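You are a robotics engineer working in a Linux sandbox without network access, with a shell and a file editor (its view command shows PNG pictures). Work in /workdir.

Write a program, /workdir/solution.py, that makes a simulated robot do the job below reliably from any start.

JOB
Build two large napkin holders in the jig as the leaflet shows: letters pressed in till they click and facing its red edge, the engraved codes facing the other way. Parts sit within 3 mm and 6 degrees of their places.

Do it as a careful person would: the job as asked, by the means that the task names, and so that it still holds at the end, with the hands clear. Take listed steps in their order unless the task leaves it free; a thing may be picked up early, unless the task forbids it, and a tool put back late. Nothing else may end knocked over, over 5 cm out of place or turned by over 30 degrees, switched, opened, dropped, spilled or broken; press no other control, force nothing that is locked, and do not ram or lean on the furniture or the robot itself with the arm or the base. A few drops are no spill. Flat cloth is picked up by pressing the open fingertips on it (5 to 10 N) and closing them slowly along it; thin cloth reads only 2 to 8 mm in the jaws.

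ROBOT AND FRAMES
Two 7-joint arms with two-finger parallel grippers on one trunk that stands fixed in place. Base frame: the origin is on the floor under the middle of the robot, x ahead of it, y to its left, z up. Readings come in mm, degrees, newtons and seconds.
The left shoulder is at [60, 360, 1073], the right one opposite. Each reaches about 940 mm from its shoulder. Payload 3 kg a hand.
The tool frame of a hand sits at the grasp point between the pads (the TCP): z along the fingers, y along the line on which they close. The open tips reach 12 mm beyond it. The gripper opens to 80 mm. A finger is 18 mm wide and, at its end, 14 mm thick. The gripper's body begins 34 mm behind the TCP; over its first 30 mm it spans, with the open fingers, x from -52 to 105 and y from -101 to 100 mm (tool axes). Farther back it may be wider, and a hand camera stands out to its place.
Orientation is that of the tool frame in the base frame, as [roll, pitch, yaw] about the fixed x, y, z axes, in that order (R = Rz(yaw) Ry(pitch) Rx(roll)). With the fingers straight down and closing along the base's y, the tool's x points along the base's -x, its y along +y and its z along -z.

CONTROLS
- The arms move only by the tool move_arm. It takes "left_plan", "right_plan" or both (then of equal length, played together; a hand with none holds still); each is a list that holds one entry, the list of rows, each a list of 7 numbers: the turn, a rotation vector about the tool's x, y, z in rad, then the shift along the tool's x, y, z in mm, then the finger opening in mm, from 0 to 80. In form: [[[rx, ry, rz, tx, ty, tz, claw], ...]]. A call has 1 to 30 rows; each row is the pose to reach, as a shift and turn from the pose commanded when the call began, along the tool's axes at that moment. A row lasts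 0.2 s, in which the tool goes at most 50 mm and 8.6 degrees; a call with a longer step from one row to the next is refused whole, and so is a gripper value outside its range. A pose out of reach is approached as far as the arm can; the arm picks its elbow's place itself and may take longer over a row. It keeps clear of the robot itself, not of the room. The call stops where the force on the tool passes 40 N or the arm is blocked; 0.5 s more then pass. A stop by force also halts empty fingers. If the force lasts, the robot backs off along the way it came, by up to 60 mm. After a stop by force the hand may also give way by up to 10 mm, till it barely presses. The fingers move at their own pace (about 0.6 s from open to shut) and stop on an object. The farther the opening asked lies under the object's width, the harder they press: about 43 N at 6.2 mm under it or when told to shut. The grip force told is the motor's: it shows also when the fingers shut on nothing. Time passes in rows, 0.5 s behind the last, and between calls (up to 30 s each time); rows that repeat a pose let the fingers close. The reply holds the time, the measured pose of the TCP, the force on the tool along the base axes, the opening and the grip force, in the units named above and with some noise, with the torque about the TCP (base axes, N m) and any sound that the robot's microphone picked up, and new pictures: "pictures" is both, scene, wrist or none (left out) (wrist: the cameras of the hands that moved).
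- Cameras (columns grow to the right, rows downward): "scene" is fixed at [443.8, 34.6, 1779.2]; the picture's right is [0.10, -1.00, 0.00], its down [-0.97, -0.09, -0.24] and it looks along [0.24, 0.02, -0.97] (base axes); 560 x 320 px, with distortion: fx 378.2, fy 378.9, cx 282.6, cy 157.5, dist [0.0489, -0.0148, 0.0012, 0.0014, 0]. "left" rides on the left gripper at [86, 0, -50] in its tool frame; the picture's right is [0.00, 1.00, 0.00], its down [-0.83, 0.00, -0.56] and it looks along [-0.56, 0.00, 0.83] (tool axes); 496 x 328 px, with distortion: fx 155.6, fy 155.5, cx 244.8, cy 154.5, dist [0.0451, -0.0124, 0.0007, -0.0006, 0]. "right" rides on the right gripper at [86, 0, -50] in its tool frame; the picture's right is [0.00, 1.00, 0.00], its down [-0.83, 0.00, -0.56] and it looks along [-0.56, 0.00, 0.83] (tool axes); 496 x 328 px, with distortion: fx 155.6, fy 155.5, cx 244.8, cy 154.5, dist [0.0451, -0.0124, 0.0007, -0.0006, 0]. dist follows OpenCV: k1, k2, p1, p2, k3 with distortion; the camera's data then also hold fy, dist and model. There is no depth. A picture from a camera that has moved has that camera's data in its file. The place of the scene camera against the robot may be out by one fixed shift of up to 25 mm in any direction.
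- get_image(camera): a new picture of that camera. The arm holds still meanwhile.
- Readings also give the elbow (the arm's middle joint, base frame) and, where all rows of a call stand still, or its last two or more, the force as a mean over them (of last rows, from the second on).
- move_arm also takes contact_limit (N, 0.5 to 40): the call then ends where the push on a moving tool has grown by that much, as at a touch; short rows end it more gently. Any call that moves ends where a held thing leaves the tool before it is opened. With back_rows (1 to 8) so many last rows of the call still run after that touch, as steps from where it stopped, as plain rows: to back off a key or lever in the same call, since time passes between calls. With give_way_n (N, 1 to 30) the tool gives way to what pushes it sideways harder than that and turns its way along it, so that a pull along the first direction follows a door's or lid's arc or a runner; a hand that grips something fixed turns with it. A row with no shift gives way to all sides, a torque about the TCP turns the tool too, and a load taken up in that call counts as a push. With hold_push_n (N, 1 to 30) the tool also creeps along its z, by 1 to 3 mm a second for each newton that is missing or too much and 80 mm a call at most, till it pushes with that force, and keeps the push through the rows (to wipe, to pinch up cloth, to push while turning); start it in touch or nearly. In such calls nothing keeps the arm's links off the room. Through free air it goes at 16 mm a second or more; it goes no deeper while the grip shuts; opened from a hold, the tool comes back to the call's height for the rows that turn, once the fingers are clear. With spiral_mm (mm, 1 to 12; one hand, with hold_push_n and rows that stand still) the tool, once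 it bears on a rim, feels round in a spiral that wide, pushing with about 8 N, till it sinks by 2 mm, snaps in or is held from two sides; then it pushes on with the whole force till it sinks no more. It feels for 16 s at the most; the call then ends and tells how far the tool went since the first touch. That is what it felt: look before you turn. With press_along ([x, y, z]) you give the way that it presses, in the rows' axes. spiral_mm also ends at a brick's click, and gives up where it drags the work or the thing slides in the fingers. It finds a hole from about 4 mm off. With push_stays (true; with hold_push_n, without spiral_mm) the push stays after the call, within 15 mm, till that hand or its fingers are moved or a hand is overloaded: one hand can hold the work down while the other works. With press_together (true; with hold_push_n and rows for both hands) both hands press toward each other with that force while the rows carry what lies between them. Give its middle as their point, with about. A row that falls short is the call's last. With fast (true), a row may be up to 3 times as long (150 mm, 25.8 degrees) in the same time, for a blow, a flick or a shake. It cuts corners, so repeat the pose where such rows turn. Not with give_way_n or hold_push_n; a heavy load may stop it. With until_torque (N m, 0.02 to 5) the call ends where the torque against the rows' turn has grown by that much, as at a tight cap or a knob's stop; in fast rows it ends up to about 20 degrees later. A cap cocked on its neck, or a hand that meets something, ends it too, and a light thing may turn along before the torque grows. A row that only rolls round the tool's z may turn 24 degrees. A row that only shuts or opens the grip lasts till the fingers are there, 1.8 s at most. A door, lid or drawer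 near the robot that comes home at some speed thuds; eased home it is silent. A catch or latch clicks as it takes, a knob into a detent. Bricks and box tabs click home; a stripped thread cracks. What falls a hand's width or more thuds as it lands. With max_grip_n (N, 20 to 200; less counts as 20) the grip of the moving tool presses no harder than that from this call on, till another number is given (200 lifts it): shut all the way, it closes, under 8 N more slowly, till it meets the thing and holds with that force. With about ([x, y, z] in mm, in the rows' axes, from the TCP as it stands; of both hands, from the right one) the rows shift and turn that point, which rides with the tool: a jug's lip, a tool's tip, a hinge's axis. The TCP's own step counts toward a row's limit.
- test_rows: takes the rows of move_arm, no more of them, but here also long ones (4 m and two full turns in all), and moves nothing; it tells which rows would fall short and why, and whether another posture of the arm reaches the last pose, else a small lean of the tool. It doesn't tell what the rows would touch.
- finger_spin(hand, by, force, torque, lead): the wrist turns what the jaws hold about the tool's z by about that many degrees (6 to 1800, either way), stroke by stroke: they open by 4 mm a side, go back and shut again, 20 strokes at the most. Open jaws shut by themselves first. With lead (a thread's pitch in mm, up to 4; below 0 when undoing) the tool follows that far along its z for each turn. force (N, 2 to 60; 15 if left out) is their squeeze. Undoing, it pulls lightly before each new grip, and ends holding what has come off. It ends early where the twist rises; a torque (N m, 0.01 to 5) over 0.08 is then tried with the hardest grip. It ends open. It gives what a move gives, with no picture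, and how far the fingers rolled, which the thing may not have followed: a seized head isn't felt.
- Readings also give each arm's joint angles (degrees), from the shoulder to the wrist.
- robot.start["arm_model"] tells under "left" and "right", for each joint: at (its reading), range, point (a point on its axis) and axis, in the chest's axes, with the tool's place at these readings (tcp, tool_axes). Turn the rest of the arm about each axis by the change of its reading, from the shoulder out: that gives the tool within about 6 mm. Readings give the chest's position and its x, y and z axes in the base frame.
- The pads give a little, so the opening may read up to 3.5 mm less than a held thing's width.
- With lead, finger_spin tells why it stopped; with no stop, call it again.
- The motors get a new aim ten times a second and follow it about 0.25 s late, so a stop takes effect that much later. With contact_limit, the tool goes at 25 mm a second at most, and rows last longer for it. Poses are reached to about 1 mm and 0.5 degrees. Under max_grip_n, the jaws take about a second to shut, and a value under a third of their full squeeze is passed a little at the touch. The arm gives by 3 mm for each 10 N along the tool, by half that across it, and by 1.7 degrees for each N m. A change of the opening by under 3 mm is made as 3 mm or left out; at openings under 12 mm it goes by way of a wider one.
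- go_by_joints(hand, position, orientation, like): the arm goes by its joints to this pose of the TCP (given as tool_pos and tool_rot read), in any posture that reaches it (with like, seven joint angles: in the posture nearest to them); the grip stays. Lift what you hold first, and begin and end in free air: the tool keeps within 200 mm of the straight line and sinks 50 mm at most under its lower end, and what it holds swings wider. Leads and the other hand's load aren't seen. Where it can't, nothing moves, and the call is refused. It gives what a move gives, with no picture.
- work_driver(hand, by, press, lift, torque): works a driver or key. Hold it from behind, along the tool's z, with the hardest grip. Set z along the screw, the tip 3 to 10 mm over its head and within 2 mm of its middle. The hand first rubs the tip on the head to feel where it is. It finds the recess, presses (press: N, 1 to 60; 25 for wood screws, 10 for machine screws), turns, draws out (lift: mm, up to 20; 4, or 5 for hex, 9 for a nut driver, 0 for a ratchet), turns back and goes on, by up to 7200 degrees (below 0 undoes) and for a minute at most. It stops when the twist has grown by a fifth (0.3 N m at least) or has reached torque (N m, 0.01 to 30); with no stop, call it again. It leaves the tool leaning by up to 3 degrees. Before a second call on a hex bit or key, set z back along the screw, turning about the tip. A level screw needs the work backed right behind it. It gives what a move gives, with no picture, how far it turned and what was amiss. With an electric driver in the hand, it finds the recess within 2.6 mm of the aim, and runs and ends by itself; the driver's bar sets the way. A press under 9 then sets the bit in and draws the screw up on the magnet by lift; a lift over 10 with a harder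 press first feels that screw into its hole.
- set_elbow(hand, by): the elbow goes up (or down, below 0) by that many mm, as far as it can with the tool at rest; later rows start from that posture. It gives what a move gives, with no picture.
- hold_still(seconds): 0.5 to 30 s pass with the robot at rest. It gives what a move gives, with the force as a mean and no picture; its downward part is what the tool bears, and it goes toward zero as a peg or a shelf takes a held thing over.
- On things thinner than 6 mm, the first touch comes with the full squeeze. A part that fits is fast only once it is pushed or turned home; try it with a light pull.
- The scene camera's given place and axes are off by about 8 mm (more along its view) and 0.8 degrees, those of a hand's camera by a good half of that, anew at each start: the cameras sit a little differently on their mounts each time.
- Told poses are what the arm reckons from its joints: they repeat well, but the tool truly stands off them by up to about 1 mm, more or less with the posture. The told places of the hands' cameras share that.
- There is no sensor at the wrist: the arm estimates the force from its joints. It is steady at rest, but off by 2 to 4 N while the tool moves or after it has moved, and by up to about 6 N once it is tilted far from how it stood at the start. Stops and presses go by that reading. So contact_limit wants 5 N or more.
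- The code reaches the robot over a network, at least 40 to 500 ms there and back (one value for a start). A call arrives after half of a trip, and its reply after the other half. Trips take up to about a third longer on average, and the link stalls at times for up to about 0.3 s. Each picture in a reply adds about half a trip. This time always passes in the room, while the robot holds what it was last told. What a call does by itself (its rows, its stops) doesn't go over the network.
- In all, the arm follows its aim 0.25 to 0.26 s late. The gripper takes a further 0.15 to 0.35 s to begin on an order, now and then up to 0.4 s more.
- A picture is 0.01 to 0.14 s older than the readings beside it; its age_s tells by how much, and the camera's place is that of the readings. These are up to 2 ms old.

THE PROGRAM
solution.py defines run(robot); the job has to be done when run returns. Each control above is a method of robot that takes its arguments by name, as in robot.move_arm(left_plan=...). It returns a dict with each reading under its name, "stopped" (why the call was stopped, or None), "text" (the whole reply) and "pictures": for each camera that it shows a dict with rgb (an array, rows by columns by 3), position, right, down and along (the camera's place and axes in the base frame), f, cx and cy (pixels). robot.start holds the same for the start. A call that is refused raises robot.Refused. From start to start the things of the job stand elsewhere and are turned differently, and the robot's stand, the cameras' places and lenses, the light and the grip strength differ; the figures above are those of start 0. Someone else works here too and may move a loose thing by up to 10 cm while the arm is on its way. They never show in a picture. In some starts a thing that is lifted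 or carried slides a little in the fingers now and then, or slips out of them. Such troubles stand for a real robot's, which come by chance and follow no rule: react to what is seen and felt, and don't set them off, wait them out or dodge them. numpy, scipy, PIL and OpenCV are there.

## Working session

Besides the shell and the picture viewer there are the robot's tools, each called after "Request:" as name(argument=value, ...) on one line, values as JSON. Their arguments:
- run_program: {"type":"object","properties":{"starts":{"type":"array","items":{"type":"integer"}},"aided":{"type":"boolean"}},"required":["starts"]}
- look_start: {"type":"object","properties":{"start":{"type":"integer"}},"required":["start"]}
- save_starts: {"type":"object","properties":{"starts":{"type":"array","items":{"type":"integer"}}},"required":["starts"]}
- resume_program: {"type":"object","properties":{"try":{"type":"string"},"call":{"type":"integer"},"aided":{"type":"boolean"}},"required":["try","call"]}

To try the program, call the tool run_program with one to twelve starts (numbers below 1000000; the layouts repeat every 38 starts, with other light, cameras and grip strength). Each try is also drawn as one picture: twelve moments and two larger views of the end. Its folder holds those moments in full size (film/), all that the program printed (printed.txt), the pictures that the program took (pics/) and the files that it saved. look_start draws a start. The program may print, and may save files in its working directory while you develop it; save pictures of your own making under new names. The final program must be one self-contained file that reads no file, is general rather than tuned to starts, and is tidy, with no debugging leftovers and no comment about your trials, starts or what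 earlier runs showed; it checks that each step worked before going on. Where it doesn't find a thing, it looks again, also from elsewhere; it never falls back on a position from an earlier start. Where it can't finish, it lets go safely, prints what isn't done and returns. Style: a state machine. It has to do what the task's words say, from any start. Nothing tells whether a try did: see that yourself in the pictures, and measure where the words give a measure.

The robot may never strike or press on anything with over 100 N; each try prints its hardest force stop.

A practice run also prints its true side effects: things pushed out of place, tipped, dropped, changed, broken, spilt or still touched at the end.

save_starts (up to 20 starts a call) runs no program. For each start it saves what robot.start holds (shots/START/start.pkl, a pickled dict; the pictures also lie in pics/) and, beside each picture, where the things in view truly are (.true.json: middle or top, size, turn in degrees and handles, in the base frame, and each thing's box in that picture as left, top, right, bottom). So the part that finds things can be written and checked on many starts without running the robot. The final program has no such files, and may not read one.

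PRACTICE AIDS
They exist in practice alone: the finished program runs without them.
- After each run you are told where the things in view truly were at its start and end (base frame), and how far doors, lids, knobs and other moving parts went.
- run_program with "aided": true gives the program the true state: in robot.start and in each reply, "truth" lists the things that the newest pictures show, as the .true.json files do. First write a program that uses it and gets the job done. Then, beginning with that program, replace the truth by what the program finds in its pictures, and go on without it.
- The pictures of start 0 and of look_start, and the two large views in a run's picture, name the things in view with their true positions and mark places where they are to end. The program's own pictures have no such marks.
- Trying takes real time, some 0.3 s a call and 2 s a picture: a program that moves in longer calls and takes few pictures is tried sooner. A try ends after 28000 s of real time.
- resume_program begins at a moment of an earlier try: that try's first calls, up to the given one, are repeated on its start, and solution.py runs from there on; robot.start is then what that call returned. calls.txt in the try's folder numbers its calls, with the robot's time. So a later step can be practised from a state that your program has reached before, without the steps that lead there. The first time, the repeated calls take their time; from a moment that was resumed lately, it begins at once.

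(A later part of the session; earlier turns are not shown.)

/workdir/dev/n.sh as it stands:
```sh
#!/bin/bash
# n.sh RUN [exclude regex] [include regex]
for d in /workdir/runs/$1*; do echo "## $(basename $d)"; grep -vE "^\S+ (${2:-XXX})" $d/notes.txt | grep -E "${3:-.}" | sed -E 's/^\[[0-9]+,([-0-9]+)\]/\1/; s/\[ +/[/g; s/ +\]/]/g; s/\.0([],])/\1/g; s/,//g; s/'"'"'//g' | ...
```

```bash
cd /workdir; cat src/5_chars.py dev/dbg.py dev/all.py dev/soft.py
```

```text
    # ------------------------------------------------------------ the characters

    def backing(self, behind=0.0):
        """The helper's pose with its open fingers astride the plate's inner top corner, the rear one against the plate."""
        u = apply(inv(self.pocket), self.plate[:3, 3])[0]
        corner = self.pocket @ shift(u - self.out * 67, self.backstop + behind, FOOT_THICKNESS - SHOULDER + 46.5)
        return corner @ turn('xz', (42, -self.out * 67)) @ turn('xz', (180, 90)) @ shift(0, -self.arm.sign * 4.9, -12)

    def standby(self):
        return shift(0, self.out * 120, 90) @ self.backing()

    def ready_helper(self):
        helper = self.helper
        self.backstop, self.bias = THICKNESS / 2 - SLOT_V - 1.0, {}
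        helper.grip(16)
        helper.travel(shift(*at_height(self.standby(), 980)[:3, 3]) @ AHEAD @ shift(0, -100) @ helper.hand(270), 960)
        helper.travel(self.standby(), 930)

    def dismiss_helper(self):
        helper = self.helper
        helper.travel(shift(*at_height(self.standby(), 980)[:3, 3]) @ AHEAD @ shift(0, -100) @ helper.hand(270), 960)
        helper.park()

    def back_plate(self):
        near = self.backing(4)
        self.helper.move(shift(0, self.out * 25, 45) @ near, near @ shift(0, 0, -20))
        self.helper.move(near, self.backing(), step=2)

    def free_plate(self):
        near = self.backing(3)
        self.helper.move(near, near @ shift(0, 0, -20), shift(0, self.out * 25, 45) @ near, self.standby())

    def staging(self, pose):
        """That orientation at the place over the tray where the wrist has room to turn over."""
        return shift(*self.place(70, -140, 170)[:3, 3] - pose[:3, 3]) @ pose

    def turn_back(self):
        arm = self.arm
        arm.move(self.staging(arm.aim))
        arm.repose(self.staging(AHEAD @ arm.hand()), WRIST_DOWN)

    def see_plate(self, view, pushed=False):
        """The standing plate as this view of the arm's camera shows it."""
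        views, guess = [view], self.plate
        holes = DRILLED.holes[[hole for c in CHARACTERS if c not in self.pressed for hole in c.holes]]
        if pushed:
            guess = Fit(DRILLED, views, guess @ shift(0, 0, -1), (1, 0.02, 0.02, 0.02, 0.02, 1.5), 10, above_foot, holes[:0]).pose
            fit = Fit(DRILLED, views, guess, (0.5, 0.5, 0.1, 1, 0.3, 0.5), 2.5, above_foot, holes)
        else:
            spread = (1.5, 0.5, 0.15, 2, 0.4, 2) if self.pressed else (1.5, 0.7, 1, 2, 2, 2)
            fit = Fit(DRILLED, views, guess, spread, 6, above_foot, holes)
        note('plate', to_vector(inv(self.pocket @ shift(0, -SLOT_V - THICKNESS / 2, FOOT_THICKNESS - SHOULDER) @ UPRIGHT) @ fit.pose), fit.holes, fit.share)
        return fit.pose

    def in_hand(self, character, held, view):
        """How far the view shows the held character off its pose in the hand."""
        pose = self.arm.pose @ held
        if character.pinch[3] > 0:
            fit = Fit(character.shape, [view], pose, FLAT, 6)
        else:
            fit = Fit(character.shape, [view], pose, (0.02,) * 5 + (3,), 4, lambda points, along: (points[:, 1] > 10) & (along[:, 0] > 0.5))
        return to_vector(inv(pose) @ fit.pose), fit.share

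    def pick(self, character):
        """Takes the character from its rails and gives its pose in the hand."""
        arm, shape = self.arm, character.shape
        _, v, _, tilt = character.pinch
        pinch = arm.pinch(*character.pinch)
        camera = apply(pinch, (86, 0, -50))
        place = self.place(*character.tray, TRAY_TOP)
        arm.grip(0)
        views = []
        for spot in ((0, 32, 62), (0, 75, 62)) if tilt < 0 else ((0, 0, 125), (0, 45, 110)):
            arm.travel(place @ shift(*(spot - camera)) @ pinch, 0 if views else 870)
            views.append(arm.look())
            if len(views) == 1:
                score, pose = views[0].search(shape, place, 12, (-6, 0, 6), 2.0)[0]
                place = Fit(shape, views, pose, FLAT).pose
        fit = Fit(shape, views, place, LYING[:5] + (2,))
        note(character.name, desc(inv(self.place(*character.tray, TRAY_TOP)) @ fit.pose), score, fit.share)
        if fit.share < 0.55:
            raise Failed('not found')
        place = levelled(fit.pose)
        touch = arm.pinch(0, 0 if tilt < 0 else max(v, -15), 0, tilt)
        arm.move(raised(place, 3) @ touch)
        arm.lean(raised(place, -2.5) @ touch, 1)
        note('touch', (inv(place) @ arm.pose @ inv(touch))[2, 3], arm.force)
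        place = at_height(place, (arm.pose @ inv(touch))[2, 3])
        arm.move(raised(place, 8) @ touch)
        arm.grip(character.width + (17 if character.shape is LETTER_K else 11))
        arm.move(raised(place, 8) @ pinch)
        arm.settle(place @ pinch, (0.35, 0.35, 0.2))
        arm.grip(character.width - 0.55)
        error = to_vector(pinch @ inv(arm.pose) @ place)
        note('grip', error, arm.opening, arm.robot.gf[arm.side])
        arm.expect(character.width, character.name)
        held = inv(pinch) @ shift(0, *error[4:])
        note('in hand', *self.in_hand(character, held, arm.look()))
        arm.move(raised(arm.aim, 30), step=15)
        note('in hand', *self.in_hand(character, held, arm.look()))
        return held

    def press_character(self, character):
        arm = self.arm
        held = self.pick(character)
        digit = character.pinch[3] < 0
        bias = self.bias.get(digit, np.zeros(3))

        def pose_at(w, u=0.0, v=0.0):
            pivot = shift(0, character.pinch[1])
            return self.plate @ shift(*character.seat) @ shift(*bias + (u, v, w)) @ pivot @ turn('x', -character.pitch) @ inv(pivot) @ inv(held)

        def seated(plate):
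            return apply(inv(plate @ shift(*character.seat)) @ arm.pose @ held, (0, character.pinch[1], 0)) - (0, character.pinch[1], 0) - bias

        def pushed():
            view = arm.look()
            now = seated(self.see_plate(view, True))
            h = self.helper
            h.play([h.aim])
            note('  now', seated(self.plate), now, arm.opening, arm.force - rest, 'hand', self.in_hand(character, held, view)[0][3:], 'helper', (h.pose - h0)[:3, 3], h.opening, h.force - f0)
            return now

        arm.move(self.staging(arm.aim))
        arm.repose(self.staging(pose_at(70)), WRIST_AHEAD)
        arm.move(pose_at(70))
        note('q', arm.joints)
        view = arm.look()
        note('in hand', *self.in_hand(character, held, view))
        self.plate = self.see_plate(view)
        arm.move(pose_at(50))
        self.back_plate()
        if not self.pressed:
            self.plate = self.see_plate(arm.look())
            self.backstop += 1.7 * np.clip(to_vector(inv(self.slot(-SLOT_V)) @ self.plate)[0], 0, 2)
            self.helper.move(self.backing(), step=1)
        h0, f0 = self.helper.pose, self.helper.force
        clicks, out = arm.clicks, self.plate[:3, 2]
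        goal = max(6.5, THICKNESS + character.pinch[2] if character.press else 0)
        arm.grip(0, 20)
        for u, v in 1.5 * np.array(SEARCH[:5]):
            arm.move(pose_at(14, u, v), pose_at(30), step=8)
            view = arm.look()
            arm.expect(character.width, character.name)
            note('in hand', *self.in_hand(character, held, view), arm.opening)
            self.plate = self.see_plate(view)
            arm.settle(pose_at(12.5, u, v), 0.3)
            note('before', u, v, bias, truths(arm)[-1:])
            rest = arm.force
            arm.lean(pose_at(8.5, u, v), 1)
            if seated(self.plate)[2] < 9.4:
                arm.lean(pose_at(goal - 1.5, u, v), 1)
            now = pushed()
            if now[2] > goal + 0.6:
                deep = min(seated(self.plate)[2] - 1.5, 8)
                arm.play([pose_at(deep - k / 8, u + r * np.cos(k), v + r * np.sin(k)) for k, r in enumerate(np.r_[[1.2] * 8, 1, 0.8, 0.6, 0.4, 0, 0])])
                arm.lean(pose_at(max(goal, seated(self.plate)[2]) - 1.5, u, v), 1)
                now = pushed()
            if now[2] < goal + 0.9:
                break
        else:
            raise Failed(f'the {character.name} did not find its holes')
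        if not character.press:
            learnt = bias + now - (0, 0, goal)
            self.bias[digit] = (bias + learnt) / 2 if digit in self.bias else learnt
            arm.grip(0)
            self.push(lambda w: pose_at(w, u, v), goal - 2.5, 1.5, rest, 28)
            pushed()
            arm.lean(pose_at(goal - 1.5, u, v))
        if arm.clicks == clicks:
            v, tilt = character.press or (2, character.pinch[3])
            tips = self.plate @ shift(*character.seat) @ shift(*bias) @ arm.pinch(0, v, 0, tilt)
            clear, wide = shift(*12 * out) @ tips, character.width + 9
            back = shift(*(12 - (goal - 1.5 - character.pinch[2])) * out) @ arm.aim
            t = arm.robot.t
            arm.play([arm.aim, back, clear, clear, clear, shift(*8 * out) @ tips, shift(*6 * out) @ tips], [wide] * 4 + [0] * 3, max_grip_n=200)
            note('hung', arm.robot.t - t, arm.opening, truths(arm)[-1:])
            self.push(lambda w: shift(*w * out) @ tips, 4.5, 1.5, rest, 32)
            pushed()
            arm.move(clear, step=4)
        else:
            arm.grip(character.width + 9)
            arm.move(shift(*9 * out) @ arm.aim, step=3)
        arm.move(pose_at(45))
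        self.free_plate()
        arm.move(pose_at(70))
        note('end', truths(arm), arm.clicks - clicks)
        self.turn_back()
        if arm.clicks == clicks:
            note('NO CLICK', character.name)
        self.pressed.append(character)

    def push(self, pose_at, start, step, rest, limit):
        """Goes toward the plate step by step, till a click or that force. Gives the last step's w."""
        arm = self.arm
        clicks, trace = arm.clicks, []
        for w in np.arange(start, -25, -step):
            moved = arm.play([pose_at(w)] * 3)
            trace.append('%.0f' % (rest - arm.force)[0])
            if not moved or arm.clicks > clicks or (rest - arm.force)[0] > limit:
                break
        note('push', *trace, 'w', w, 'click' * (arm.clicks > clicks), arm.stopped or '')
        return w


# ---- debug
import pickle, base64
np.set_printoptions(precision=2,suppress=True,linewidth=200)
def desc(p): return np.r_[p[:3,3],Rotation.from_matrix(p[:3,:3]).as_euler('xyz',degrees=True)]
def extra(text):
    return ' | '.join(l for l in text.split('\n') if l.strip() and not any(l.startswith(k) for k in ('stops so far','time_s','left_','right_','chest','left joints','right joints')))
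LOG=[]; CHECK={}; CALLS=[0]; OUT=[]
def note(*a): OUT.append(f'[{CALLS[0]},{len(LOG)-1}] '+' '.join('%.2f'%x if isinstance(x,float) else str(x) for x in a))
class Counting:
    def __init__(s,r): s.r=r; s.start=r.start; s.Refused=r.Refused
    def __getattr__(s,n):
        def call(**k):
            reply=getattr(s.r,n)(**k); CALLS[0]+=1; s.last=reply
            if 'time_s' in reply and n!='get_image': s.t=reply['time_s']; s.gf={h:reply[h+'_gripper_force'] for h in ('left','right')}
            t=extra(reply.get('text',''))
            if n!='get_image' and t and 'changed by as much' not in t and t!='heard: snap': note('  !',n,t[:200])
            return reply
        return call
_look=Arm.look
def look(self):
    v=_look(self); reply=self.robot.last
    LOG.append(dict(side=self.side,cam=dict(reply['pictures'][self.side]),pose=self.pose,w=self.opening,mount=self.mount,told=v.told,truth=reply.get('truth'),call=CALLS[0],q=self.joints))
    v.idx=len(LOG)-1; v.truth=reply.get('truth') or []
    return v
Arm.look=look
def truths(a,names=('digit','letter')): return [(t['name'][-5:],t['centre'],t['yaw'],t['tilt']) for t in a.look().truth if any(n in t['name'] for n in names) and t['centre'][2]>765]
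_move=Arm.move
def move(self,*t,**k):
    try: return _move(self,*t,**k)
    except Failed:
        note('MOVE FAILED target',desc(t[-1]),'at',desc(self.pose),'q',self.joints); raise
Arm.move=move
def checkpoint(name,kits):
    CHECK[name]=(CALLS[0],[dict(kit={n:v for n,v in vars(k).items() if n not in('arm','helper','other','pressed')},pressed=[c.name for c in k.pressed],arm={n:getattr(k.arm,n) for n in ('mount','aim','claw','camera')}) for k in kits])
    note('==',name)
def restore(robot):
    arms=L,R=Arm(robot,'left'),Arm(robot,'right'); CALLS[0],S=pickle.loads(base64.b64decode(STATE))
    kits=[Kit(a,b,np.eye(4)) for a,b in ((L,R),(R,L))]; kits[0].other,kits[1].other=kits[1],kits[0]
    for k,s in zip(kits,S):
        vars(k).update(s['kit']); vars(k.arm).update(s['arm']); k.pressed=[c for c in CHARACTERS if c.name in s['pressed']]
    return kits
def run(robot):
    try: main(Counting(robot)); print('ALL DONE')
    except Failed as e: note('FAILED',e); print(*[o[:200] for o in OUT[-3:]],sep='\n')
    finally:
        pickle.dump(LOG,open('log.pkl','wb')); pickle.dump(CHECK,open('check.pkl','wb')); open('notes.txt','w').write('\n'.join(OUT)+'\n')
def main(robot):
    if 'STATE' in globals(): kits=restore(robot)
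    else:
        arms=L,R=Arm(robot,'left'),Arm(robot,'right')
        for a in arms: a.park(); a.grip(80)
        jig=survey(L)
        kits=Kit(L,R,jig),Kit(R,L,jig); kits[0].other,kits[1].other=kits[1],kits[0]
    S=[]
    for i,k in enumerate(kits): S+=[(f'cal{i}',k.calibrate),(f'pocket{i}',k.measure_pocket),(f'foot{i}',k.lay_foot)]
    for i,k in enumerate(kits): S+=[(f'drilled{i}',k.stand_drilled)]
    for i,k in enumerate(kits): S+=[(f'ready{i}',k.ready_helper)]+[(f'{c.name[0]}{i}',lambda k=k,c=c: k.press_character(c)) for c in CHARACTERS]+[(f'dismiss{i}',lambda k=k:(k.arm.park(),k.dismiss_helper()))]
    for i,k in enumerate(kits): S+=[(f'engraved{i}',k.stand_engraved)]
    names=[n for n,_ in S]
    for n,f in S[names.index(globals().get('FROM','cal0')):]:
        checkpoint(n,kits)
        if n==globals().get('TO'): break
        f()
_pc=Kit.press_character
def pc(self,c):
    try: _pc(self,c)
    except Failed as e:
        note('CHAR FAILED',c.name,e); a=self.arm; a.aim=a.pose; a.move(shift(-20,0,20)@a.aim); a.grip(60); a.move(shift(-30,0,30)@a.aim)
        if self.helper.pose[2,3]<900: self.free_plate()
        self.turn_back()
Kit.press_character=pc
```

```bash
cd /workdir; cat src/2_vision.py; cat dev/lib.py
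```

```text
# ---------------------------------------------------------------- vision

BARS = [cv2.line(np.zeros((17, 17), np.uint8), (8 - a, 8 - b), (8 + a, 8 + b), 1) for a, b in (
    (8, 0), (8, 3), (6, 6), (3, 8), (0, 8), (-3, 8), (-6, 6), (-8, 3))]


def camera_pose(picture):
    pose = shift(*picture['position'])
    pose[:3, :3] = Rotation.from_matrix(np.array([picture['right'], picture['down'], picture['along']], float).T).as_matrix()
    return pose


class View:
    """A picture with its camera's told pose, which `mount` corrects in the camera's own axes."""

    def __init__(self, picture, told, mount=np.eye(4), tool=None, opening=80.0):
        self.told, self.mount, self.tool = told, mount, tool
        self.focal = np.array([picture['f'], picture.get('fy', picture['f'])])
        self.centre = np.array([picture['cx'], picture['cy']])
        self.dist = picture.get('dist', np.zeros(5))
        self.rgb = np.asarray(picture['rgb'], np.float32) / 255
        red, green, blue = np.moveaxis(self.rgb, 2, 0)
        self.light = (red + green) / 2
        self.wood = np.minimum(red, green) - 0.8 * blue
        self.red = red - np.maximum(green, blue)
        self.free = np.zeros(red.shape, np.uint8)
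        self.free[2:-2, 2:-2] = 1
        if tool is not None:
            self._mask_hand(opening)

    def _mask_hand(self, opening):
        def block(*sections):
            points = [(a * x, side * (opening / 2 + y), z) for x, ys, z in sections for y in ys for a in (-1, 1)]
            cv2.fillPoly(self.free, [cv2.convexHull(np.round(self.project(apply(self.tool, points))).astype(np.int32))], 0)

        for side in (-1, 1):
            block((9.5, (0, 14.5), 12), (9.5, (0, 14.5), -9))
            block((9.5, (7, 14.5), -9), (12, (12, 31), -36))
        self.free[int(self.project(apply(self.tool, (34, 0, -34)))[1]):] = 0

    @property
    def pose(self):
        return self.told @ self.mount

    def project(self, points, pose=None):
        """Pixels of points in the base frame; those out of sight land far outside the picture."""
        pose = self.pose if pose is None else pose
        q = (points - pose[:3, 3]) @ pose[:3, :3]
        depth = np.maximum(q[..., 2], 1.0)
        x, y = q[..., 0] / depth, q[..., 1] / depth
        k1, k2, p1, p2 = self.dist[:4]
        r = np.minimum(x * x + y * y, 4.0)
        radial = 1 + k1 * r + k2 * r * r
        pixels = np.stack([x * radial + 2 * p1 * x * y + p2 * (r + 2 * x * x),
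                           y * radial + p1 * (r + 2 * y * y) + 2 * p2 * x * y], -1) * self.focal + self.centre
        return np.where(((q[..., 2] > 1) & (r < 4))[..., None], pixels, -1e3)

    def sees(self, pixels):
        return map_coordinates(self.free, [pixels[..., 1], pixels[..., 0]], order=0) > 0

    def flatten(self, channel, plane, half, scale):
        """A channel as it lies on a plane, v upward, and where it is seen."""
        n = np.round(np.array(half) * scale).astype(int)
        u, v = np.meshgrid(np.arange(-n[0], n[0] + 1) / scale, np.arange(n[1], -n[1] - 1, -1) / scale)
        pixels = self.project(apply(plane, np.dstack([u, v, 0 * u]))).astype(np.float32)
        return cv2.remap(channel, pixels, None, cv2.INTER_LINEAR), cv2.remap(self.free, pixels, None, cv2.INTER_NEAREST) > 0

    def search(self, shape, plane, reach, angles=(0,), scale=1.0):
        """Matches of a shape on a plane, within reach of its origin: (score, pose), best first."""
        image, seen = self.flatten(getattr(self, shape.channel), plane, [reach + np.hypot(*shape.half) + shape.margin + 2] * 2, scale)
        seen = seen.astype(np.float32)
        image = image * seen
        middle = np.array(image.shape) // 2
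        n = int(reach * scale)
        window = np.s_[middle[0] - n:middle[0] + n + 1, middle[1] - n:middle[1] + n + 1]
        scores = []
        for angle in angles:
            face, mask = shape.template(scale, angle)
            face = cv2.GaussianBlur(face, (0, 0), 0.7) * mask
            count, t, tt, i, ii, it = (cv2.filter2D(a, -1, b)[window].astype(float) for a, b in (
                (seen, mask), (seen, face), (seen, face * face), (image, mask), (image * image, mask), (image, face)))
            count = np.maximum(count, 1)
            spread = np.maximum(tt - t * t / count, 0.02 * count) * (np.maximum(ii - i * i / count, 0) + 0.01 ** 2 * count)
            scores.append((it - t * i / count) / np.sqrt(spread) * np.minimum(1, count / mask.sum() / 0.8))
        best, which = np.max(scores, 0), np.argmax(scores, 0)
        matches = []
        for _ in range(4):
            row, column = np.unravel_index(best.argmax(), best.shape)
            matches.append((best[row, column], plane @ shift((column - n) / scale, (n - row) / scale) @ turn('z', angles[which[row, column]])))
            cv2.circle(best, (int(column), int(row)), int(shape.half.min() * scale), -1.0, -1)
        return matches

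    def edges(self, shape, pose, reach, chosen):
        """Where the outline's points are seen: (points, pixels, normals, weights) and how many were sought."""
        points = shape.points[chosen]
        pixels = self.project(apply(pose, points))
        along = self.project(apply(pose, points + 0.5 * shape.tangents[chosen])) - pixels
        along /= np.linalg.norm(along, axis=1, keepdims=True) + 1e-9
        normals = np.c_[along[:, 1], -along[:, 0]]
        offsets = np.arange(-reach - 1.5, reach + 1.51, 0.25)
        rays = pixels[:, None] + offsets[None, :, None] * normals[:, None]
        visible = self.sees(pixels) & self.sees(pixels - 2 * normals) & self.sees(pixels + normals)
        if shape.bright_walls:
            visible &= np.cross(shape.tangents[chosen], apply(inv(pose), self.pose[:3, 3]) - points)[:, 2] < 5
        image = getattr(self, shape.channel)
        profile = np.mean([map_coordinates(image, np.moveaxis((rays + d * along[:, None])[..., ::-1], 2, 0), order=1, mode='nearest')
                           for d in (-0.7, 0, 0.7)], 0)
        fall = -4 * gaussian_filter1d(profile, 2.2, axis=1, order=1, mode='nearest')
        peak = 6 + (fall * np.exp(-0.5 * (offsets / (1.2 * reach)) ** 2))[:, 6:-6].argmax(1)
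        rows = np.arange(len(points))
        for _ in range(2):
            peak += np.sign(fall[rows, peak + 1] - fall[rows, peak - 1]).astype(int) * (
                np.maximum(fall[rows, peak + 1], fall[rows, peak - 1]) > fall[rows, peak])
        a, b, c = (fall[rows, peak + k] for k in (-1, 0, 1))
        offset = offsets[peak] + 0.125 * (c - a) / np.maximum(2 * b - a - c, 1e-6)
        strong = np.percentile(b[visible], 75) if visible.any() else 1.0
        found = visible & (b >= np.maximum(a, c)) & (b > max(0.012, 0.25 * strong))
        seen = pixels + offset[:, None] * normals
        return (points[found], seen[found], normals[found], np.minimum(b[found] / strong, 1)), visible.sum()

    def spots(self, points, pose, reach):
        """Where dark holes are seen, in the form of `edges`, as two marks each."""
        found, seen = [], []
        for point, pixel in zip(points, self.project(apply(pose, points))):
            radius = 1.6 * self.focal[0] / np.linalg.norm(apply(pose, point) - self.pose[:3, 3])
            n = int(reach + radius + 5)
            if not self.sees(pixel + np.array(box(0, 0, 2 * radius + 5, 2 * radius + 5))).all():
                continue
            corner = np.round(pixel) - n
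            patch = cv2.getRectSubPix(self.light, (2 * n + 1, 2 * n + 1), tuple(np.round(pixel)))
            dark = 1 - patch / np.maximum(cv2.morphologyEx(cv2.GaussianBlur(patch, (0, 0), 0.7), cv2.MORPH_CLOSE, np.ones((int(radius + 3) * 2 + 1,) * 2)), 0.02)
            grid = np.dstack(np.meshgrid(np.arange(2 * n + 1), np.arange(2 * n + 1)))
            smooth = cv2.GaussianBlur(dark, (0, 0), 0.5 * radius)
            at = grid.reshape(-1, 2)[(smooth * (np.linalg.norm(grid - n, axis=2) <= reach + 1)).argmax()]
            depth = dark[at[1], at[0]]
            if depth < 0.2:
                continue
            for _ in range(3):
                weight = np.clip(dark - 0.4 * depth, 0, None) * (np.linalg.norm(grid - at, axis=2) < radius + 2)
                at = (weight[..., None] * grid).sum((0, 1)) / weight.sum()
            found += [point] * 2
            seen += [corner + at] * 2
        return (np.reshape(found, (-1, 3)), np.reshape(seen, (-1, 2)), np.tile(np.eye(2), (len(found) // 2, 1)), np.full(len(found), 6.0))

    def match_holes(self, holes, guess, reach, spread):
        """The pose near the guess at which a pattern of holes falls on dark dots."""
        scale, half = 2.0, np.abs(holes[:, :2]).max(0) + reach + 8
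        image, seen = self.flatten(self.light, guess, half, scale)
        around = cv2.morphologyEx(cv2.GaussianBlur(image, (0, 0), 1.0), cv2.MORPH_CLOSE, np.ones((17, 17)))
        dark = cv2.GaussianBlur(1 - image / np.maximum(around, 0.02), (0, 0), 1.6)
        dark -= np.max([cv2.morphologyEx(dark, cv2.MORPH_OPEN, bar) for bar in BARS], 0)
        dark *= cv2.erode(seen.astype(np.uint8), np.ones((9, 9)))
        rows, columns = np.nonzero((dark == cv2.dilate(dark, np.ones((9, 9)))) & (dark > 0.08))
        if len(rows) < 3:
            return guess
        dots = np.c_[columns - image.shape[1] // 2, image.shape[0] // 2 - rows, 0 * rows] / scale
        worth = np.minimum(dark[rows, columns] / 0.25, 1)

        def merit(pose):
            return (worth * np.exp(-(cdist(apply(pose, holes), dots) / 3) ** 2)).max(1).sum()

        turned = [turn('z', angle) for angle in np.arange(-12, 13, 3)]
        tries = [shift(*(dot - hole)) @ pose for pose in turned for hole in apply(pose, holes) for dot in dots
                 if np.linalg.norm(dot - hole) <= reach]
        if not tries:
            return guess
        distances = cdist(apply(max(tries, key=merit), holes), dots)
        paired = distances.min(1) < 5
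        pixels = self.project(apply(guess, dots[distances.argmin(1)[paired]]))
        x = np.zeros(6)
        for tolerance in (50.0, 2.0):
            x = solve(lambda x: (pixels - self.project(apply(guess @ from_vector(x), holes[paired]))).ravel(), np.ones(pixels.size), x, spread, tolerance)
        return guess @ from_vector(x)

    def misses(self, marks, pose, camera=None):
        points, pixels, normals, _ = marks
        return ((pixels - self.project(apply(pose, points), camera)) * normals).sum(1)


def solve(misses, weights, start, spread, scale):
    """Robust least squares. `spread` is how far each unknown may be expected to lie from zero."""
    x, spread = np.array(start, float), np.asarray(spread, float)
    for _ in range(4):
        r = misses(x)
        slopes = np.array([(misses(x + step) - r) * 100 for step in np.eye(len(x)) / 100]).T
        w = weights / (1 + (r / scale) ** 2) ** 2 / 0.3 ** 2
        x -= np.linalg.solve(slopes.T @ (w[:, None] * slopes) + np.diag(spread ** -2), slopes.T @ (w * r) + x / spread ** 2)
    return x


FLAT = (0.02, 0.02, 10, 10, 10, 0.02)           # spreads: turns about and shifts along u, v, w
LYING = (0.15, 0.15, 10, 10, 10, 0.5)
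FREE = (3, 3, 10, 10, 10, 4)


class Fit:
    """The pose of a shape from its edges and holes in views, and the share of them that agree."""

    def __init__(self, shape, views, guess, spread=LYING, reach=4.0, where=None, holes=None):
        chosen = np.ones(len(shape.points), bool) if where is None else where(shape.points, shape.tangents)
        holes = shape.holes if holes is None else holes
        x = np.zeros(7)
        for r in [r for r in (10.0, 6.0, 4.0, 2.5) if r <= reach] + [1.5, 1.5]:
            pose = guess @ from_vector(x)
            edges, sought = zip(*(view.edges(shape, pose, r, chosen) for view in views))
            spots = [view.spots(holes if r <= 4 else holes[:0], pose, r) for view in views]
            self.marks = [tuple(np.concatenate(pair) for pair in zip(e, s)) for e, s in zip(edges, spots)]
            is_edge = np.concatenate([np.r_[np.ones(len(e[0])), np.zeros(len(s[0]))] for e, s in zip(edges, spots)])

            def misses(x):
                pose = guess @ from_vector(x)
                return np.concatenate([view.misses(m, pose) for view, m in zip(views, self.marks)]) - x[6] * is_edge

            x = solve(misses, np.concatenate([m[3] for m in self.marks]), x, (*spread, 0.15), 0.5 * r)
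        self.pose, self.bloom = guess @ from_vector(x), x[6]
        good = np.abs(misses(x)) < 0.7
        self.share = (good * is_edge).sum() / max(sum(sought), 0.3 * chosen.sum() * len(views), 1)
        self.holes = int((good * (1 - is_edge)).sum()) // 2
        self.scatter = np.median(np.abs(misses(x))) if len(good) else np.inf


def fit_drilled(view, guess, reach=15.0, spread=FREE):
    return Fit(DRILLED, [view], view.match_holes(DRILLED.holes, guess, reach, spread), spread, 2.5)


def calibrate(sightings):
    """The mount that makes views agree, and the scatter in pixels that is left.

    `sightings` holds (shape, view, fit) of things that lie flat and still. Each view may also be
    a little off by itself, as the arm's told poses are.
    """
    poses = {shape: levelled(fit.pose) for shape, _, fit in sightings}
    views = list(dict.fromkeys(view for _, view, _ in sightings))

    def misses(x):
        mount, *errors = [from_vector(vector) for vector in x[1:].reshape(-1, 6)]
        things = {shape: pose @ error for (shape, pose), error in zip(poses.items(), errors)}
        cameras = {view: view.told @ error @ mount for view, error in zip(views, errors[len(poses):])}
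        return np.concatenate([view.misses(fit.marks[0], things[shape], cameras[view]) for shape, view, fit in sightings]) - x[0]

    spread = (0.5,) + (0.4, 0.4, 0.4, 4, 4, 4) + (0.1, 0.1, 10, 10, 10, 10) * len(poses) + (0.07, 0.07, 0.07, 0.35, 0.35, 0.35) * len(views)
    x = np.zeros(len(spread))
    for scale in (20.0, 0.7):
        x = solve(misses, 0.2 * np.concatenate([fit.marks[0][3] for *_, fit in sightings]), x, spread, scale)
    return from_vector(x[1:7]), np.median(np.abs(misses(x)))
import glob,pickle,json,sys
from PIL import Image, ImageDraw
exec(''.join(open(f).read() for f in sorted(glob.glob('/workdir/src/[1-9]_*.py'))))
np.set_printoptions(precision=2,suppress=True,linewidth=170)
def overlay(view,items,s=3,box_=None,gain=1.3):
    im=Image.fromarray(np.clip(view.rgb*255*gain*(0.75+.25*view.free[...,None]),0,255).astype(np.uint8)); im=im.resize((im.width*s,im.height*s),Image.BICUBIC); d=ImageDraw.Draw(im); allp=[]
    for shape,pose in items:
        for p in view.project(apply(pose,np.vstack([shape.points,shape.holes]))):
            x,y=(p+.5)*s; d.ellipse([x-1,y-1,x+.5,y+.5],fill=(0,255,255))
            if p[0]>-500: allp.append((x,y))
    if box_ is True and allp:
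        a=np.array(allp); lo=np.maximum(a.min(0)-20*s,0); hi=np.minimum(a.max(0)+20*s,im.size); im=im.crop((*lo.astype(int),*hi.astype(int)))
    return np.array(im)
def show(rows,f='/workdir/v/a.png'):
    R=[]
    for r in rows:
        H=max(i.shape[0] for i in r); R.append(np.hstack([np.pad(i,((0,H-i.shape[0]),(0,2),(0,0))) for i in r]))
    W=max(i.shape[1] for i in R); Image.fromarray(np.vstack([np.pad(i,((0,2),(0,W-i.shape[1]),(0,0))) for i in R])).save(f)
def desc(p): return np.r_[p[:3,3],Rotation.from_matrix(p[:3,:3]).as_euler('xyz',degrees=True)]
def loadlog(run):
    d=glob.glob(f'/workdir/runs/{run}*')[0]; return pickle.load(open(d+'/log.pkl','rb'))
def mkview(l,mount=None): return View(l['cam'],l.get('told',camera_pose(l['cam'])),l['mount'] if mount is None else mount,l['pose'],l['w'])
def flat(view,plane,half,s,gain=1.4,step=10,pts=None):
    im,_=view.flatten(view.rgb,plane,half,s); im=Image.fromarray(np.clip(im*255*gain,0,255).astype(np.uint8)); d=ImageDraw.Draw(im); cx,cy=im.width//2,im.height//2
    if step:
        for u in range(-int(half[0])//step*step,int(half[0])+1,step):
            for v in range(-int(half[1])//step*step,int(half[1])+1,step):
                r=1.5 if u==0 or v==0 else .6; d.ellipse([cx+u*s-r,cy-v*s-r,cx+u*s+r,cy-v*s+r],fill=(0,255,255))
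            if u%(2*step)==0: d.text((cx+u*s,2),str(u),fill=(255,255,0))
        for v in range(-int(half[1])//step*step,int(half[1])+1,step):
            if v%(2*step)==0: d.text((2,cy-v*s),str(v),fill=(255,255,0))
    if pts is not None:
        for p in pts: d.ellipse([cx+p[0]*s-.8,cy-p[1]*s-.8,cx+p[0]*s+.8,cy-p[1]*s+.8],fill=(255,0,255))
    return np.array(im)
```

```bash
cd /workdir; W=190 dev/n.sh 057_start27 'settle|plate|mount|pocket|find|held|q ' . | sed -n '18,200p'
```

```text
52 left 8 [1.12 0.92 -0.11 -0.12 0.01 0.23] 0.93 0.96
52 touch -0.70 [-1.7 1.5 5.3]
52 grip [-0. -0.18 0.21 0.23 -0.05 -0.2] 19.10 0.00
53 in hand [0. -0. 0. -0. 0. 1.] 1.00
54 in hand [0. -0. 0. -0. 0. 1.02] 1.00
55 in hand [0. -0. -0. 0. 0. 0.] 0.00
57 in hand [0. 0. 0. -0. 0. 0.] 0.00 17.90
58 before 0.00 0.00 [0. 0. 0.] [(eight [720 123 785] -90 90)]
59 now [-0.16 0.12 4.95] [-0.04 -0.13 6.24] 17.90 [-0.9 -0.2 -0.8] hand [0. -0. 1.02] helper [0.2 0. -0.1] 14.40 [-0.1 0.2 0.4]
59 push 2 4 8 10 12 14 w -3.50 click 
60 now [0.04 -0.28 1.35] [-0.05 -0.19 3.01] 17.60 [-13.5 2.7 1.2] hand [-0. -0. 1.51] helper [1.3 -0.6 0.2] 14.80 [4.3 -0.5 -0.3]
61 end [(eight [729 123 785] -90 90)] 1
61 == r0
63 right 8 [1.3 0.83 -0.36 -0.11 -0.06 0.26] 0.91 0.88
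63 touch -0.75 [-0.5 1.6 3.9]
63 grip [0. -0.09 -0.21 -0.06 -0.14 -0.] 19.10 0.30
64 in hand [-0. -0. 0. -0. -0. 1.08] 1.00
65 in hand [-0. -0. 0. -0. -0. 1.12] 1.00
66 in hand [0. -0. -0. -0. -0. 0.72] 0.10
67 in hand [0. -0. 0. -0. -0. 0.] 0.00 17.60
68 before 0.00 0.00 [-0.04 -0.13 -0.26] [(eight [721 78 784] -90 89)]
69 now [0.6 0.36 5.36] [0.09 0.04 6.07] 17.60 [-0.2 2. -1.6] hand [0. -0. 1.05] helper [0.1 -0.1 0.1] 14.40 [1.2 -0.2 0.3]
69 push 4 5 8 11 14 14 18 w -5.00 click 
70 now [1.02 0.05 1.95] [1.24 0.92 3.74] 17.20 [-17.9 4. 2.2] hand [-0. -0. 1.45] helper [2. -0.9 1.3] 14.80 [7. -0.6 1.4]
71 end [(eight [729 123 785] -90 90) (eight [729 78 785] -90 90)] 1
71 == 50
73 5 [1.1 0.65 -0.26 0.28 0.12 -0.57] 0.89 0.92
73 touch -0.55 [-0.9 2.8 5.3]
73 grip [0. 0.09 0.27 0.33 -0.02 -0.] 18.30 1.40
74 in hand [0. 0. 0. 0. -0. 0.54] 1.00
75 in hand [0. 0. 0. 0. -0. 0.56] 1.00
75 ! move_arm heard: thud
76 in hand [-0. -0. -0. 0. 0. 0.] 0.00
77 CHAR FAILED 5 the left hand does not hold the 5
77 == K0
79 K [0.69 0.33 -0.24 -0.27 -0.13 0.2] 0.97 0.99
79 touch -0.61 [-0.5 3.1 4.3]
79 grip [-0. -0.1 0.17 0.06 0.13 -0.09] 26.50 2.10
80 in hand [-0.01 0. 0.02 -0. -0.89 0.01] 0.98
81 in hand [0. -0. -0.07 -0.01 -0.78 0.] 0.82
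82 in hand [-0. 0. -0.17 -0.01 -0.86 0.] 0.84
83 in hand [-0. 0. -0.01 0.02 -0.82 0.] 0.83 25.40
84 before 0.00 0.00 [0. 0. 0.] [(eight [729 78 785] -90 90)]
85 now [-0.13 0.26 5.58] [0.04 0.22 6.3] 25.40 [-0.3 0.8 -0.4] hand [0.03 -0.86 0.01] helper [-0.1 -0.2 0.5] 14.40 [0.4 0.6 0.3]
85 push 2 4 8 10 12 14 14 w -5.00 click 
86 now [0.26 0.46 -0.22] [-0.34 0.22 4.27] 25.40 [-14.3 2.1 4.6] hand [-0.09 -0.41 0.] helper [3.1 -1.9 1.2] 15.60 [9.6 0.5 -0.9]
87 end [(ter k [724 121 830] -90 93) (eight [727 123 785] -90 93) (eight [727 78 785] -90 93)] 1
87 == N0
89 N [0.48 0.53 -0.06 0.05 -0.08 0.05] 0.99 0.99
89 touch -0.97 [0.5 2.5 2.5]
89 grip [-0.1 -0.2 -0.07 -0.09 -0.2 0.09] 37.80 9.10
90 in hand [-0. 0. -0.32 -0.08 -0.6 0.02] 0.73
91 in hand [0. 0. -0.31 -0.07 -0.51 0.02] 0.67
92 in hand [-0. 0. -0.06 -0.16 -0.64 0.01] 0.59
93 in hand [-0.01 0. -0.05 -0.16 -0.78 0.01] 0.59 37.40
94 before 0.00 0.00 [0.04 0.22 -0.2] [(eight [729 78 785] -90 90)]
95 now [-0.21 -0.09 6.29] [-0.47 -0.34 6.63] 37.40 [-2.4 0. 0.5] hand [-0.07 -0.7 0.02] helper [0.2 0. -0.1] 14.40 [0. -0.2 0.4]
96 hung 3.20 0.00 [(eight [729 79 785] -91 90)]
96 push 1 4 6 8 10 12 14 15 w -6.00 click 
97 now [1.15 18.66 1.26] [1.65 18.68 -0.38] 0.00 [-14.9 2.7 5.8] hand [-1.61 6.05 -0.] helper [4. -2.2 0.4] 15.60 [10.6 -0.8 -0.2]
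98 end [(ter k [726 121 830] -91 93) (ter n [726 82 830] -91 93) (eight [728 124 785] -90 93) (eight [728 79 785] -90 93)] 1
98 == dismiss0
98 == ready1
98 == l1
100 left 8 [-0.9 -0.71 -0.51 0.08 0.06 -0.19] 0.92 0.87
100 touch 0.38 [-3.6 0.2 10.5]
100 grip [0.1 0. -0.21 0.2 0.21 -0.12] 19.10 0.30
101 in hand [-0. 0. -0. 0. 0. -0.03] 1.00
102 in hand [-0. 0. -0. 0. -0. 0.01] 1.00
103 in hand [0. -0. 0. 0. 0. 0.] 0.00
105 in hand [0. -0. 0. -0. 0. 0.] 0.00 17.90
106 before 0.00 0.00 [0. 0. 0.] [(eight [722 -68 785] -89 89)]
107 now [-0.21 -0.24 5.66] [-0.16 0.06 6.61] 17.90 [-3.4 0.2 -0.4] hand [0. -0. -0.1] helper [0.2 0.1 0.1] 16.00 [0.6 0.4 1.]
107 push 5 8 11 13 16 17 w -3.50 click 
108 now [-0.91 -0.14 3.25] [-0.5 -0.23 4.97] 17.60 [-16.9 -1.8 3.5] hand [0. -0. 0.33] helper [1.5 1.1 0.4] 16.80 [5.2 0.1 0.6]
109 end [(ter k [726 121 830] -91 93) (ter n [726 82 830] -91 93) (eight [728 124 785] -90 93) (eight [728 79 785] -90 93) (eight [730 -68 785] -90 90)] 1
109 == r1
111 right 8 [-0.88 -0.1 -0.29 0.4 0.04 -0.23] 0.93 0.94
111 touch 0.17 [-2.6 -0.6 9.2]
111 grip [-0. 0.18 -0.15 -0.1 0.04 -0.2] 19.10 0.30
112 in hand [-0. 0. -0. 0. -0. 0.02] 1.00
113 in hand [-0. 0. -0. 0. -0. 0.07] 1.00
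114 in hand [0. 0. 0. 0. -0. 0.] 0.00
115 in hand [-0. 0. 0. -0. -0. 0.] 0.00 17.60
116 before 0.00 0.00 [-0.16 0.06 0.11] [(eight [730 -68 785] -90 90)]
117 now [-0.18 -0.02 6.12] [-0.25 -0.1 6.33] 17.60 [-3.9 -0.6 -0.3] hand [-0. -0. 0.03] helper [0.3 0.2 -0.1] 16.00 [1.7 0.3 -0.3]
117 push 7 10 13 14 16 17 w -3.50 click 
118 now [-0.48 0.12 3.61] [-0.51 -0.36 4.67] 17.60 [-17.4 -3.2 5.8] hand [0. -0. 0.61] helper [1.4 0.6 0.2] 16.80 [6.1 0.6 -1.4]
119 end [(ter k [726 121 830] -91 93) (ter n [726 82 830] -91 93) (eight [728 124 785] -90 93) (eight [728 79 785] -90 93) (eight [730 -113 785] -90 90) (eight [729 -68 785] -90 90)] 1
119 == 51
121 5 [-0.9 -0.55 -0.26 0.3 0.05 -0.51] 0.93 0.89
121 touch 0.13 [-4.5 -0.3 11.9]
121 grip [-0.2 0. 0.07 0.2 -0.13 0.04] 18.30 1.80
122 in hand [-0. -0. -0. 0. 0. -0.23] 1.00
123 in hand [-0. 0. 0. 0. 0. -0.18] 1.00
124 in hand [0. -0. -0. -0. -0. 2.28] 0.19
125 in hand [0. -0. -0. -0. -0. 2.34] 0.25 17.60
126 before 0.00 0.00 [-0.28 0.02 0.03] [(eight [729 -68 785] -90 90)]
127 now [-0.41 0.23 6.63] [-0.07 0.07 7.12] 17.60 [-3.9 0.6 0.3] hand [-0. -0. 2.25] helper [0.6 0.1 -0.2] 16.40 [0.5 -1.2 0.4]
128 hung 3.10 0.00 [(eight [730 -68 785] -90 90)]
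128 push 5 8 11 14 16 17 w -3.00 click 
129 now [-0.88 -11.94 6.02] [-0.47 -12.31 7.01] 0.00 [-17.3 -0.2 -1.] hand [0. 0. 0.] helper [1.6 0.6 -0.1] 16.80 [4.3 -1.1 0.2]
130 end [(ter k [726 121 830] -91 93) (ter n [726 82 830] -91 93) (eight [728 124 785] -90 93) (eight [728 79 785] -90 93) (eight [730 -113 785] -90 90) ( five [730 -90 785] -90 90) (eight [
130 == K1
132 K [-0.33 -0.37 -0.55 -0.13 -0.06 0.02] 0.98 0.97
132 touch 0.58 [-2.4 -1.4 7.4]
132 grip [0.1 0.1 0.12 -0.19 0.28 -0.11] 26.50 1.80
133 in hand [0.01 -0. 0.13 0.18 0.3 -0.] 0.98
134 in hand [0.01 -0. 0.16 0.18 0.29 -0.01] 0.98
135 in hand [0. -0. 0.16 0.08 0.15 -0.] 0.69
136 in hand [0.01 -0. 0.4 0.16 0.11 -0.01] 0.65 25.40
137 before 0.00 0.00 [0. 0. 0.] [(eight [730 -68 785] -90 90)]
138 now [-0.37 0.24 6.19] [-0.08 -0.19 7.1] 25.40 [-2.9 0.6 1.2] hand [0.2 0.16 -0.01] helper [0.5 0.4 0.1] 16.40 [3.2 0.3 1.1]
138 push 5 7 9 12 13 14 w -3.50 click 
139 now [-0.41 0.55 1.29] [-0.35 -0.06 5.71] 25.40 [-14.3 -0.8 5.5] hand [0.09 0.31 -0.] helper [3.2 2.5 0.3] 17.20 [9.4 0.8 0.8]
140 end [(ter k [726 121 830] -91 93) (ter n [726 82 830] -91 93) (eight [728 124 785] -90 93) (eight [728 79 785] -90 93) (ter k [729 -70 830] -89 90) (eight [730 -113 785] -89 90) ( five [
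140 == N1
142 N [-0.69 -0.35 -0.02 -0.1 -0.05 -0.06] 0.97 0.96
142 touch 0.07 [-1.8 -0.2 5.3]
142 grip [-0.1 -0. -0.08 0.16 0.13 -0.01] 38.20 2.20
143 in hand [-0. -0. 0.26 0.12 0.36 0.01] 0.95
144 in hand [0. -0. 0.18 0.1 0.45 0.01] 0.87
145 in hand [-0. -0. 0.13 0.01 0.51 0.] 0.62
146 in hand [-0. -0. 0.24 0.03 0.45 0.01] 0.74 37.40
147 before 0.00 0.00 [-0.08 -0.19 0.6] [(eight [729 -68 785] -90 90)]
148 now [0.02 0.22 6.69] [0.39 -0.54 7.14] 37.40 [-3.6 -0.9 0.9] hand [0.13 -0.22 0.] helper [0.3 0.2 0.] 16.40 [2.2 1.6 0.5]
149 hung 3.30 0.00 [(eight [730 -67 785] -89 89)]
149 push 4 6 8 9 12 15 18 16 w -6.00 click 
150 now [-0.09 17.74 2.02] [1.21 17.12 7.73] 0.00 [-15.9 -3.3 5.3] hand [-0.93 -2.69 -0.] helper [4.1 2.6 0.9] 17.60 [12.8 1.1 1.1]
151 end [(ter k [726 121 830] -91 93) (ter n [726 82 830] -91 93) (eight [728 124 785] -90 93) (eight [728 79 785] -90 93) (ter k [729 -69 830] -89 90) (ter n [730 -109 830] -89 90) (eight [
151 == dismiss1
151 == engraved0
153 engraved [0.32 -0.63 0.37 0.26 0.09 0.12] 0.70
153 gripped [0.02 -0.14 0.21 -0.07 0. -0.08]
155 front [-0.3 0.19 -0.14 2.09 0.2 -0.] 0.71 rear [-0.65 0.01 -0.45 -0.03 -0.05 0.49] 0.26
155 insert 0.00 0.00 [0.75 -0.01 -0.62 0. 0.14 0.5] [0.1 2.4 5.6]
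156 front [0.9 -0.24 1.75 2.98 0.18 0.21] 0.69 rear [1.44 -0.65 -0.59 -1.43 -0.05 0.33] 0.72
156 == engraved1
158 engraved [0.38 -0.41 0.88 0.59 -0.16 0.31] 0.48
158 ! move_arm right hand out of reach approached as far as the arm can: row 18 (row 18: joint 1 7 at its end (1 is at the shoulder); short by 3.0 mm and 8.0 degrees)
158 off [-2.51 2.44 -20.56 -5.47 -6.03 1.35]
158 ! move_arm right hand out of reach approached as far as the arm can: row 1 (row 1: joint 1 7 at its end (1 is at the shoulder); short by 3.0 mm and 7.0 degrees)
158 off [-2.51 2.44 -20.56 -5.39 -6.03 1.29]
158 MOVE FAILED target [643.95 -240.06 930. 179.28 35.31 89.6] at [637.9 -245.2 932. -169.8 31.1 113.9] q [163.6 -28. -139.7 109.3 -52.2 71.6 118.9]
158 FAILED the right arm did not get to its pose (out of reach)
```

```bash
cd /workdir; ls runs/057_start27 runs/057_start27/film; W=190 dev/n.sh 057_start27 'settle|mount|pocket|q ' 'plate|find|held|down|insert|standing' | head -60
```

```text
runs/057_start27:
calls.txt
check.pkl
film
film.png
log.pkl
notes.txt
pics
printed.txt
solution.py

runs/057_start27/film:
00_0s.png
01_47s.png
02_88s.png
03_143s.png
04_224s.png
05_311s.png
06_477s.png
07_625s.png
08_773s.png
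09_952s.png
10_1117s.png
11_1355s.png
## 057_start27
14 find [0.97 -0.37 -0.13 -0.12 -0.03 0.2] 0.94 1.00 0
15 find [-0.41 0.04 0.2 -0.08 0.08 -0.4] 0.92 1.00 0
16 held [0.55 -0.87 0.78 1.8 0.03 -0.5] 0.86
17 held [0.05 -0.02 0.04 -0.12 -0.07 -0.1] 0.73
17 down 1.00 0.00 0.00 [-0.07 0.29 0.98 -0.27 -0.03 0.05] [1.7 -0.5 3.4]
18 find [-0.62 -0.58 0.38 -0.22 0.03 0.31] 0.89 1.00 0
32 find [-1.17 -1.02 -0.73 -0.09 -0.1 -0.05] 0.82 0.95 0
33 find [0.37 -0.61 -0.31 -0.11 0.03 -0.07] 0.81 0.95 0
34 held [-0.44 -0.34 1.52 3.41 0.04 0.16] 0.83
35 held [-0.03 -0.01 -0.07 0. -0.03 -0.02] 0.76
35 down 1.00 0.00 0.00 [0.1 -0.21 0.5 -0.12 -0.01 -0.15] [-2.9 -0.5 4.2]
36 find [0.23 -0.32 0.39 -0.31 -0.06 0.13] 0.92 1.00 0
37 find [-0.25 -1.55 -0.53 -0.01 0.13 0.08] 0.85 1.00 10
38 held [-0.1 0.18 0.2 -0.25 0.12 0.48] 0.67 7
39 held [0.11 0.2 -0.14 0.13 -0.21 -0.03] 0.35 7
40 held [-0.85 -0.54 -1.67 0.56 0.57 -0.05] 0.29 8
42 plate [0.48 0.3 -1.4 -0.06 0.04 0.2] 0.56 10 foot [0.38 1.74 -0.18 0.58 -0.01 0.33] 0.98
42 insert 0.00 0.00 [0.38 -0.1 -0.25 0. 0. 0.33] [0.7 0.8 4.3]
43 standing [0.49 -0.23 -0.17 -0.16 0.01 0.34] 0.65 10
44 find [-0.01 -1.23 -0.51 -0.16 -0.32 0.24] 0.82 0.98 10
45 held [0.22 0.25 0.48 -0.19 -0.4 -0.27] 0.54 7
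46 held [-0.11 0.29 -0.16 -0.05 0.4 -0.1] 0.50 7
47 held [-0.51 -0.61 2.39 1.57 0.49 0.16] 0.58 8
49 plate [0.16 0.37 0.98 0.21 -0.09 -0.3] 0.49 10 foot [-0.71 -0.53 -0.06 0.49 0.09 -0.29] 0.95
49 insert 0.00 0.00 [0.17 0.43 -0.43 -0.25 0.06 -0.23] [-2.7 -2.5 6.4]
50 standing [-0.25 0.52 0.4 0.18 -0.02 -0.07] 0.68 10
55 plate [-0.2 0.34 -0.11 -0.01 0.41 0.81] 9 0.68
56 plate [1.69 0.4 -0.18 -0.01 0.42 2.78] 9 0.58
57 plate [0.97 0.25 -0.15 -0.01 0.37 1.96] 10 0.55
59 plate [-0.25 -0.18 -0.27 -0.07 0.46 0.61] 4 0.53
60 plate [0.61 -0.2 -0.04 0.08 0.33 0.42] 1 0.35
66 plate [-0.09 0.27 -0.11 -0.02 0.43 1.06] 7 0.66
67 plate [-0.15 0.24 -0.1 -0.01 0.36 1.2] 7 0.65
69 plate [0.63 0.03 -0.18 0.53 0.79 0.56] 3 0.53
70 plate [0.28 0.11 -0.14 -0.22 -0.47 -0.56] 0 0.20
76 plate [-0.2 0.13 -0.12 -0.13 0.23 0.78] 5 0.68
82 plate [-0.61 0.03 -0.11 -0.24 -0.32 0.73] 3 0.89
83 plate [0.08 -0.04 -0.07 -0.28 -0.21 0.79] 3 0.58
85 plate [-0.24 -0.67 -0.09 -0.39 -0.21 0.39] 2 0.60
86 plate [-3.23 -0.72 -0.11 0.35 -0.19 -2.38] 3 0.62
92 plate [0.04 -0.42 0.05 -0.74 0.05 0.27] 2 0.86
93 plate [0.56 -0.12 -0.07 -0.13 0.2 1.04] 1 0.78
95 plate [0.17 0.02 -0.22 0.11 0.46 0.78] 1 0.69
97 plate [3.25 -0.43 -0.11 -0.64 0.2 1.47] 0 0.25
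103 plate [-0.1 0.27 0.1 0.66 0.69 -0.14] 9 0.63
104 plate [-0.05 0.26 0.17 0.42 0.73 0.44] 10 0.62
105 plate [0.04 0.29 0.21 0.71 0.89 0.24] 10 0.64
107 plate [0.08 -0.07 0.12 0.71 0.57 -0.55] 6 0.51
108 plate [-1.22 -0.04 0.16 0.34 0.86 -1.59] 5 0.52
114 plate [-0.6 0.27 0.12 0.52 0.59 -0.46] 7 0.66
115 plate [0.16 0.13 0.15 0.62 0.83 0.02] 8 0.52
117 plate [-0.33 0.14 0.28 0.65 0.81 -0.29] 3 0.59
118 plate [-1.37 0.33 0.29 0.6 1.14 -1.27] 2 0.59
124 plate [-0.6 0.69 0.05 0.36 0.75 -0.45] 5 0.67
125 plate [-0.02 0.17 0.22 0.82 0.64 -0.01] 6 0.56
127 plate [-0.23 0. 0.22 0.5 0.77 -0.53] 3 0.60
129 plate [-0.99 -0.12 0.21 0.45 0.88 -1.34] 3 0.61
135 plate [-0.6 0.57 0.07 0.65 0.57 -0.97] 3 0.80
136 plate [-0.07 0.42 0.19 0.87 0.53 -0.26] 3 0.72
```

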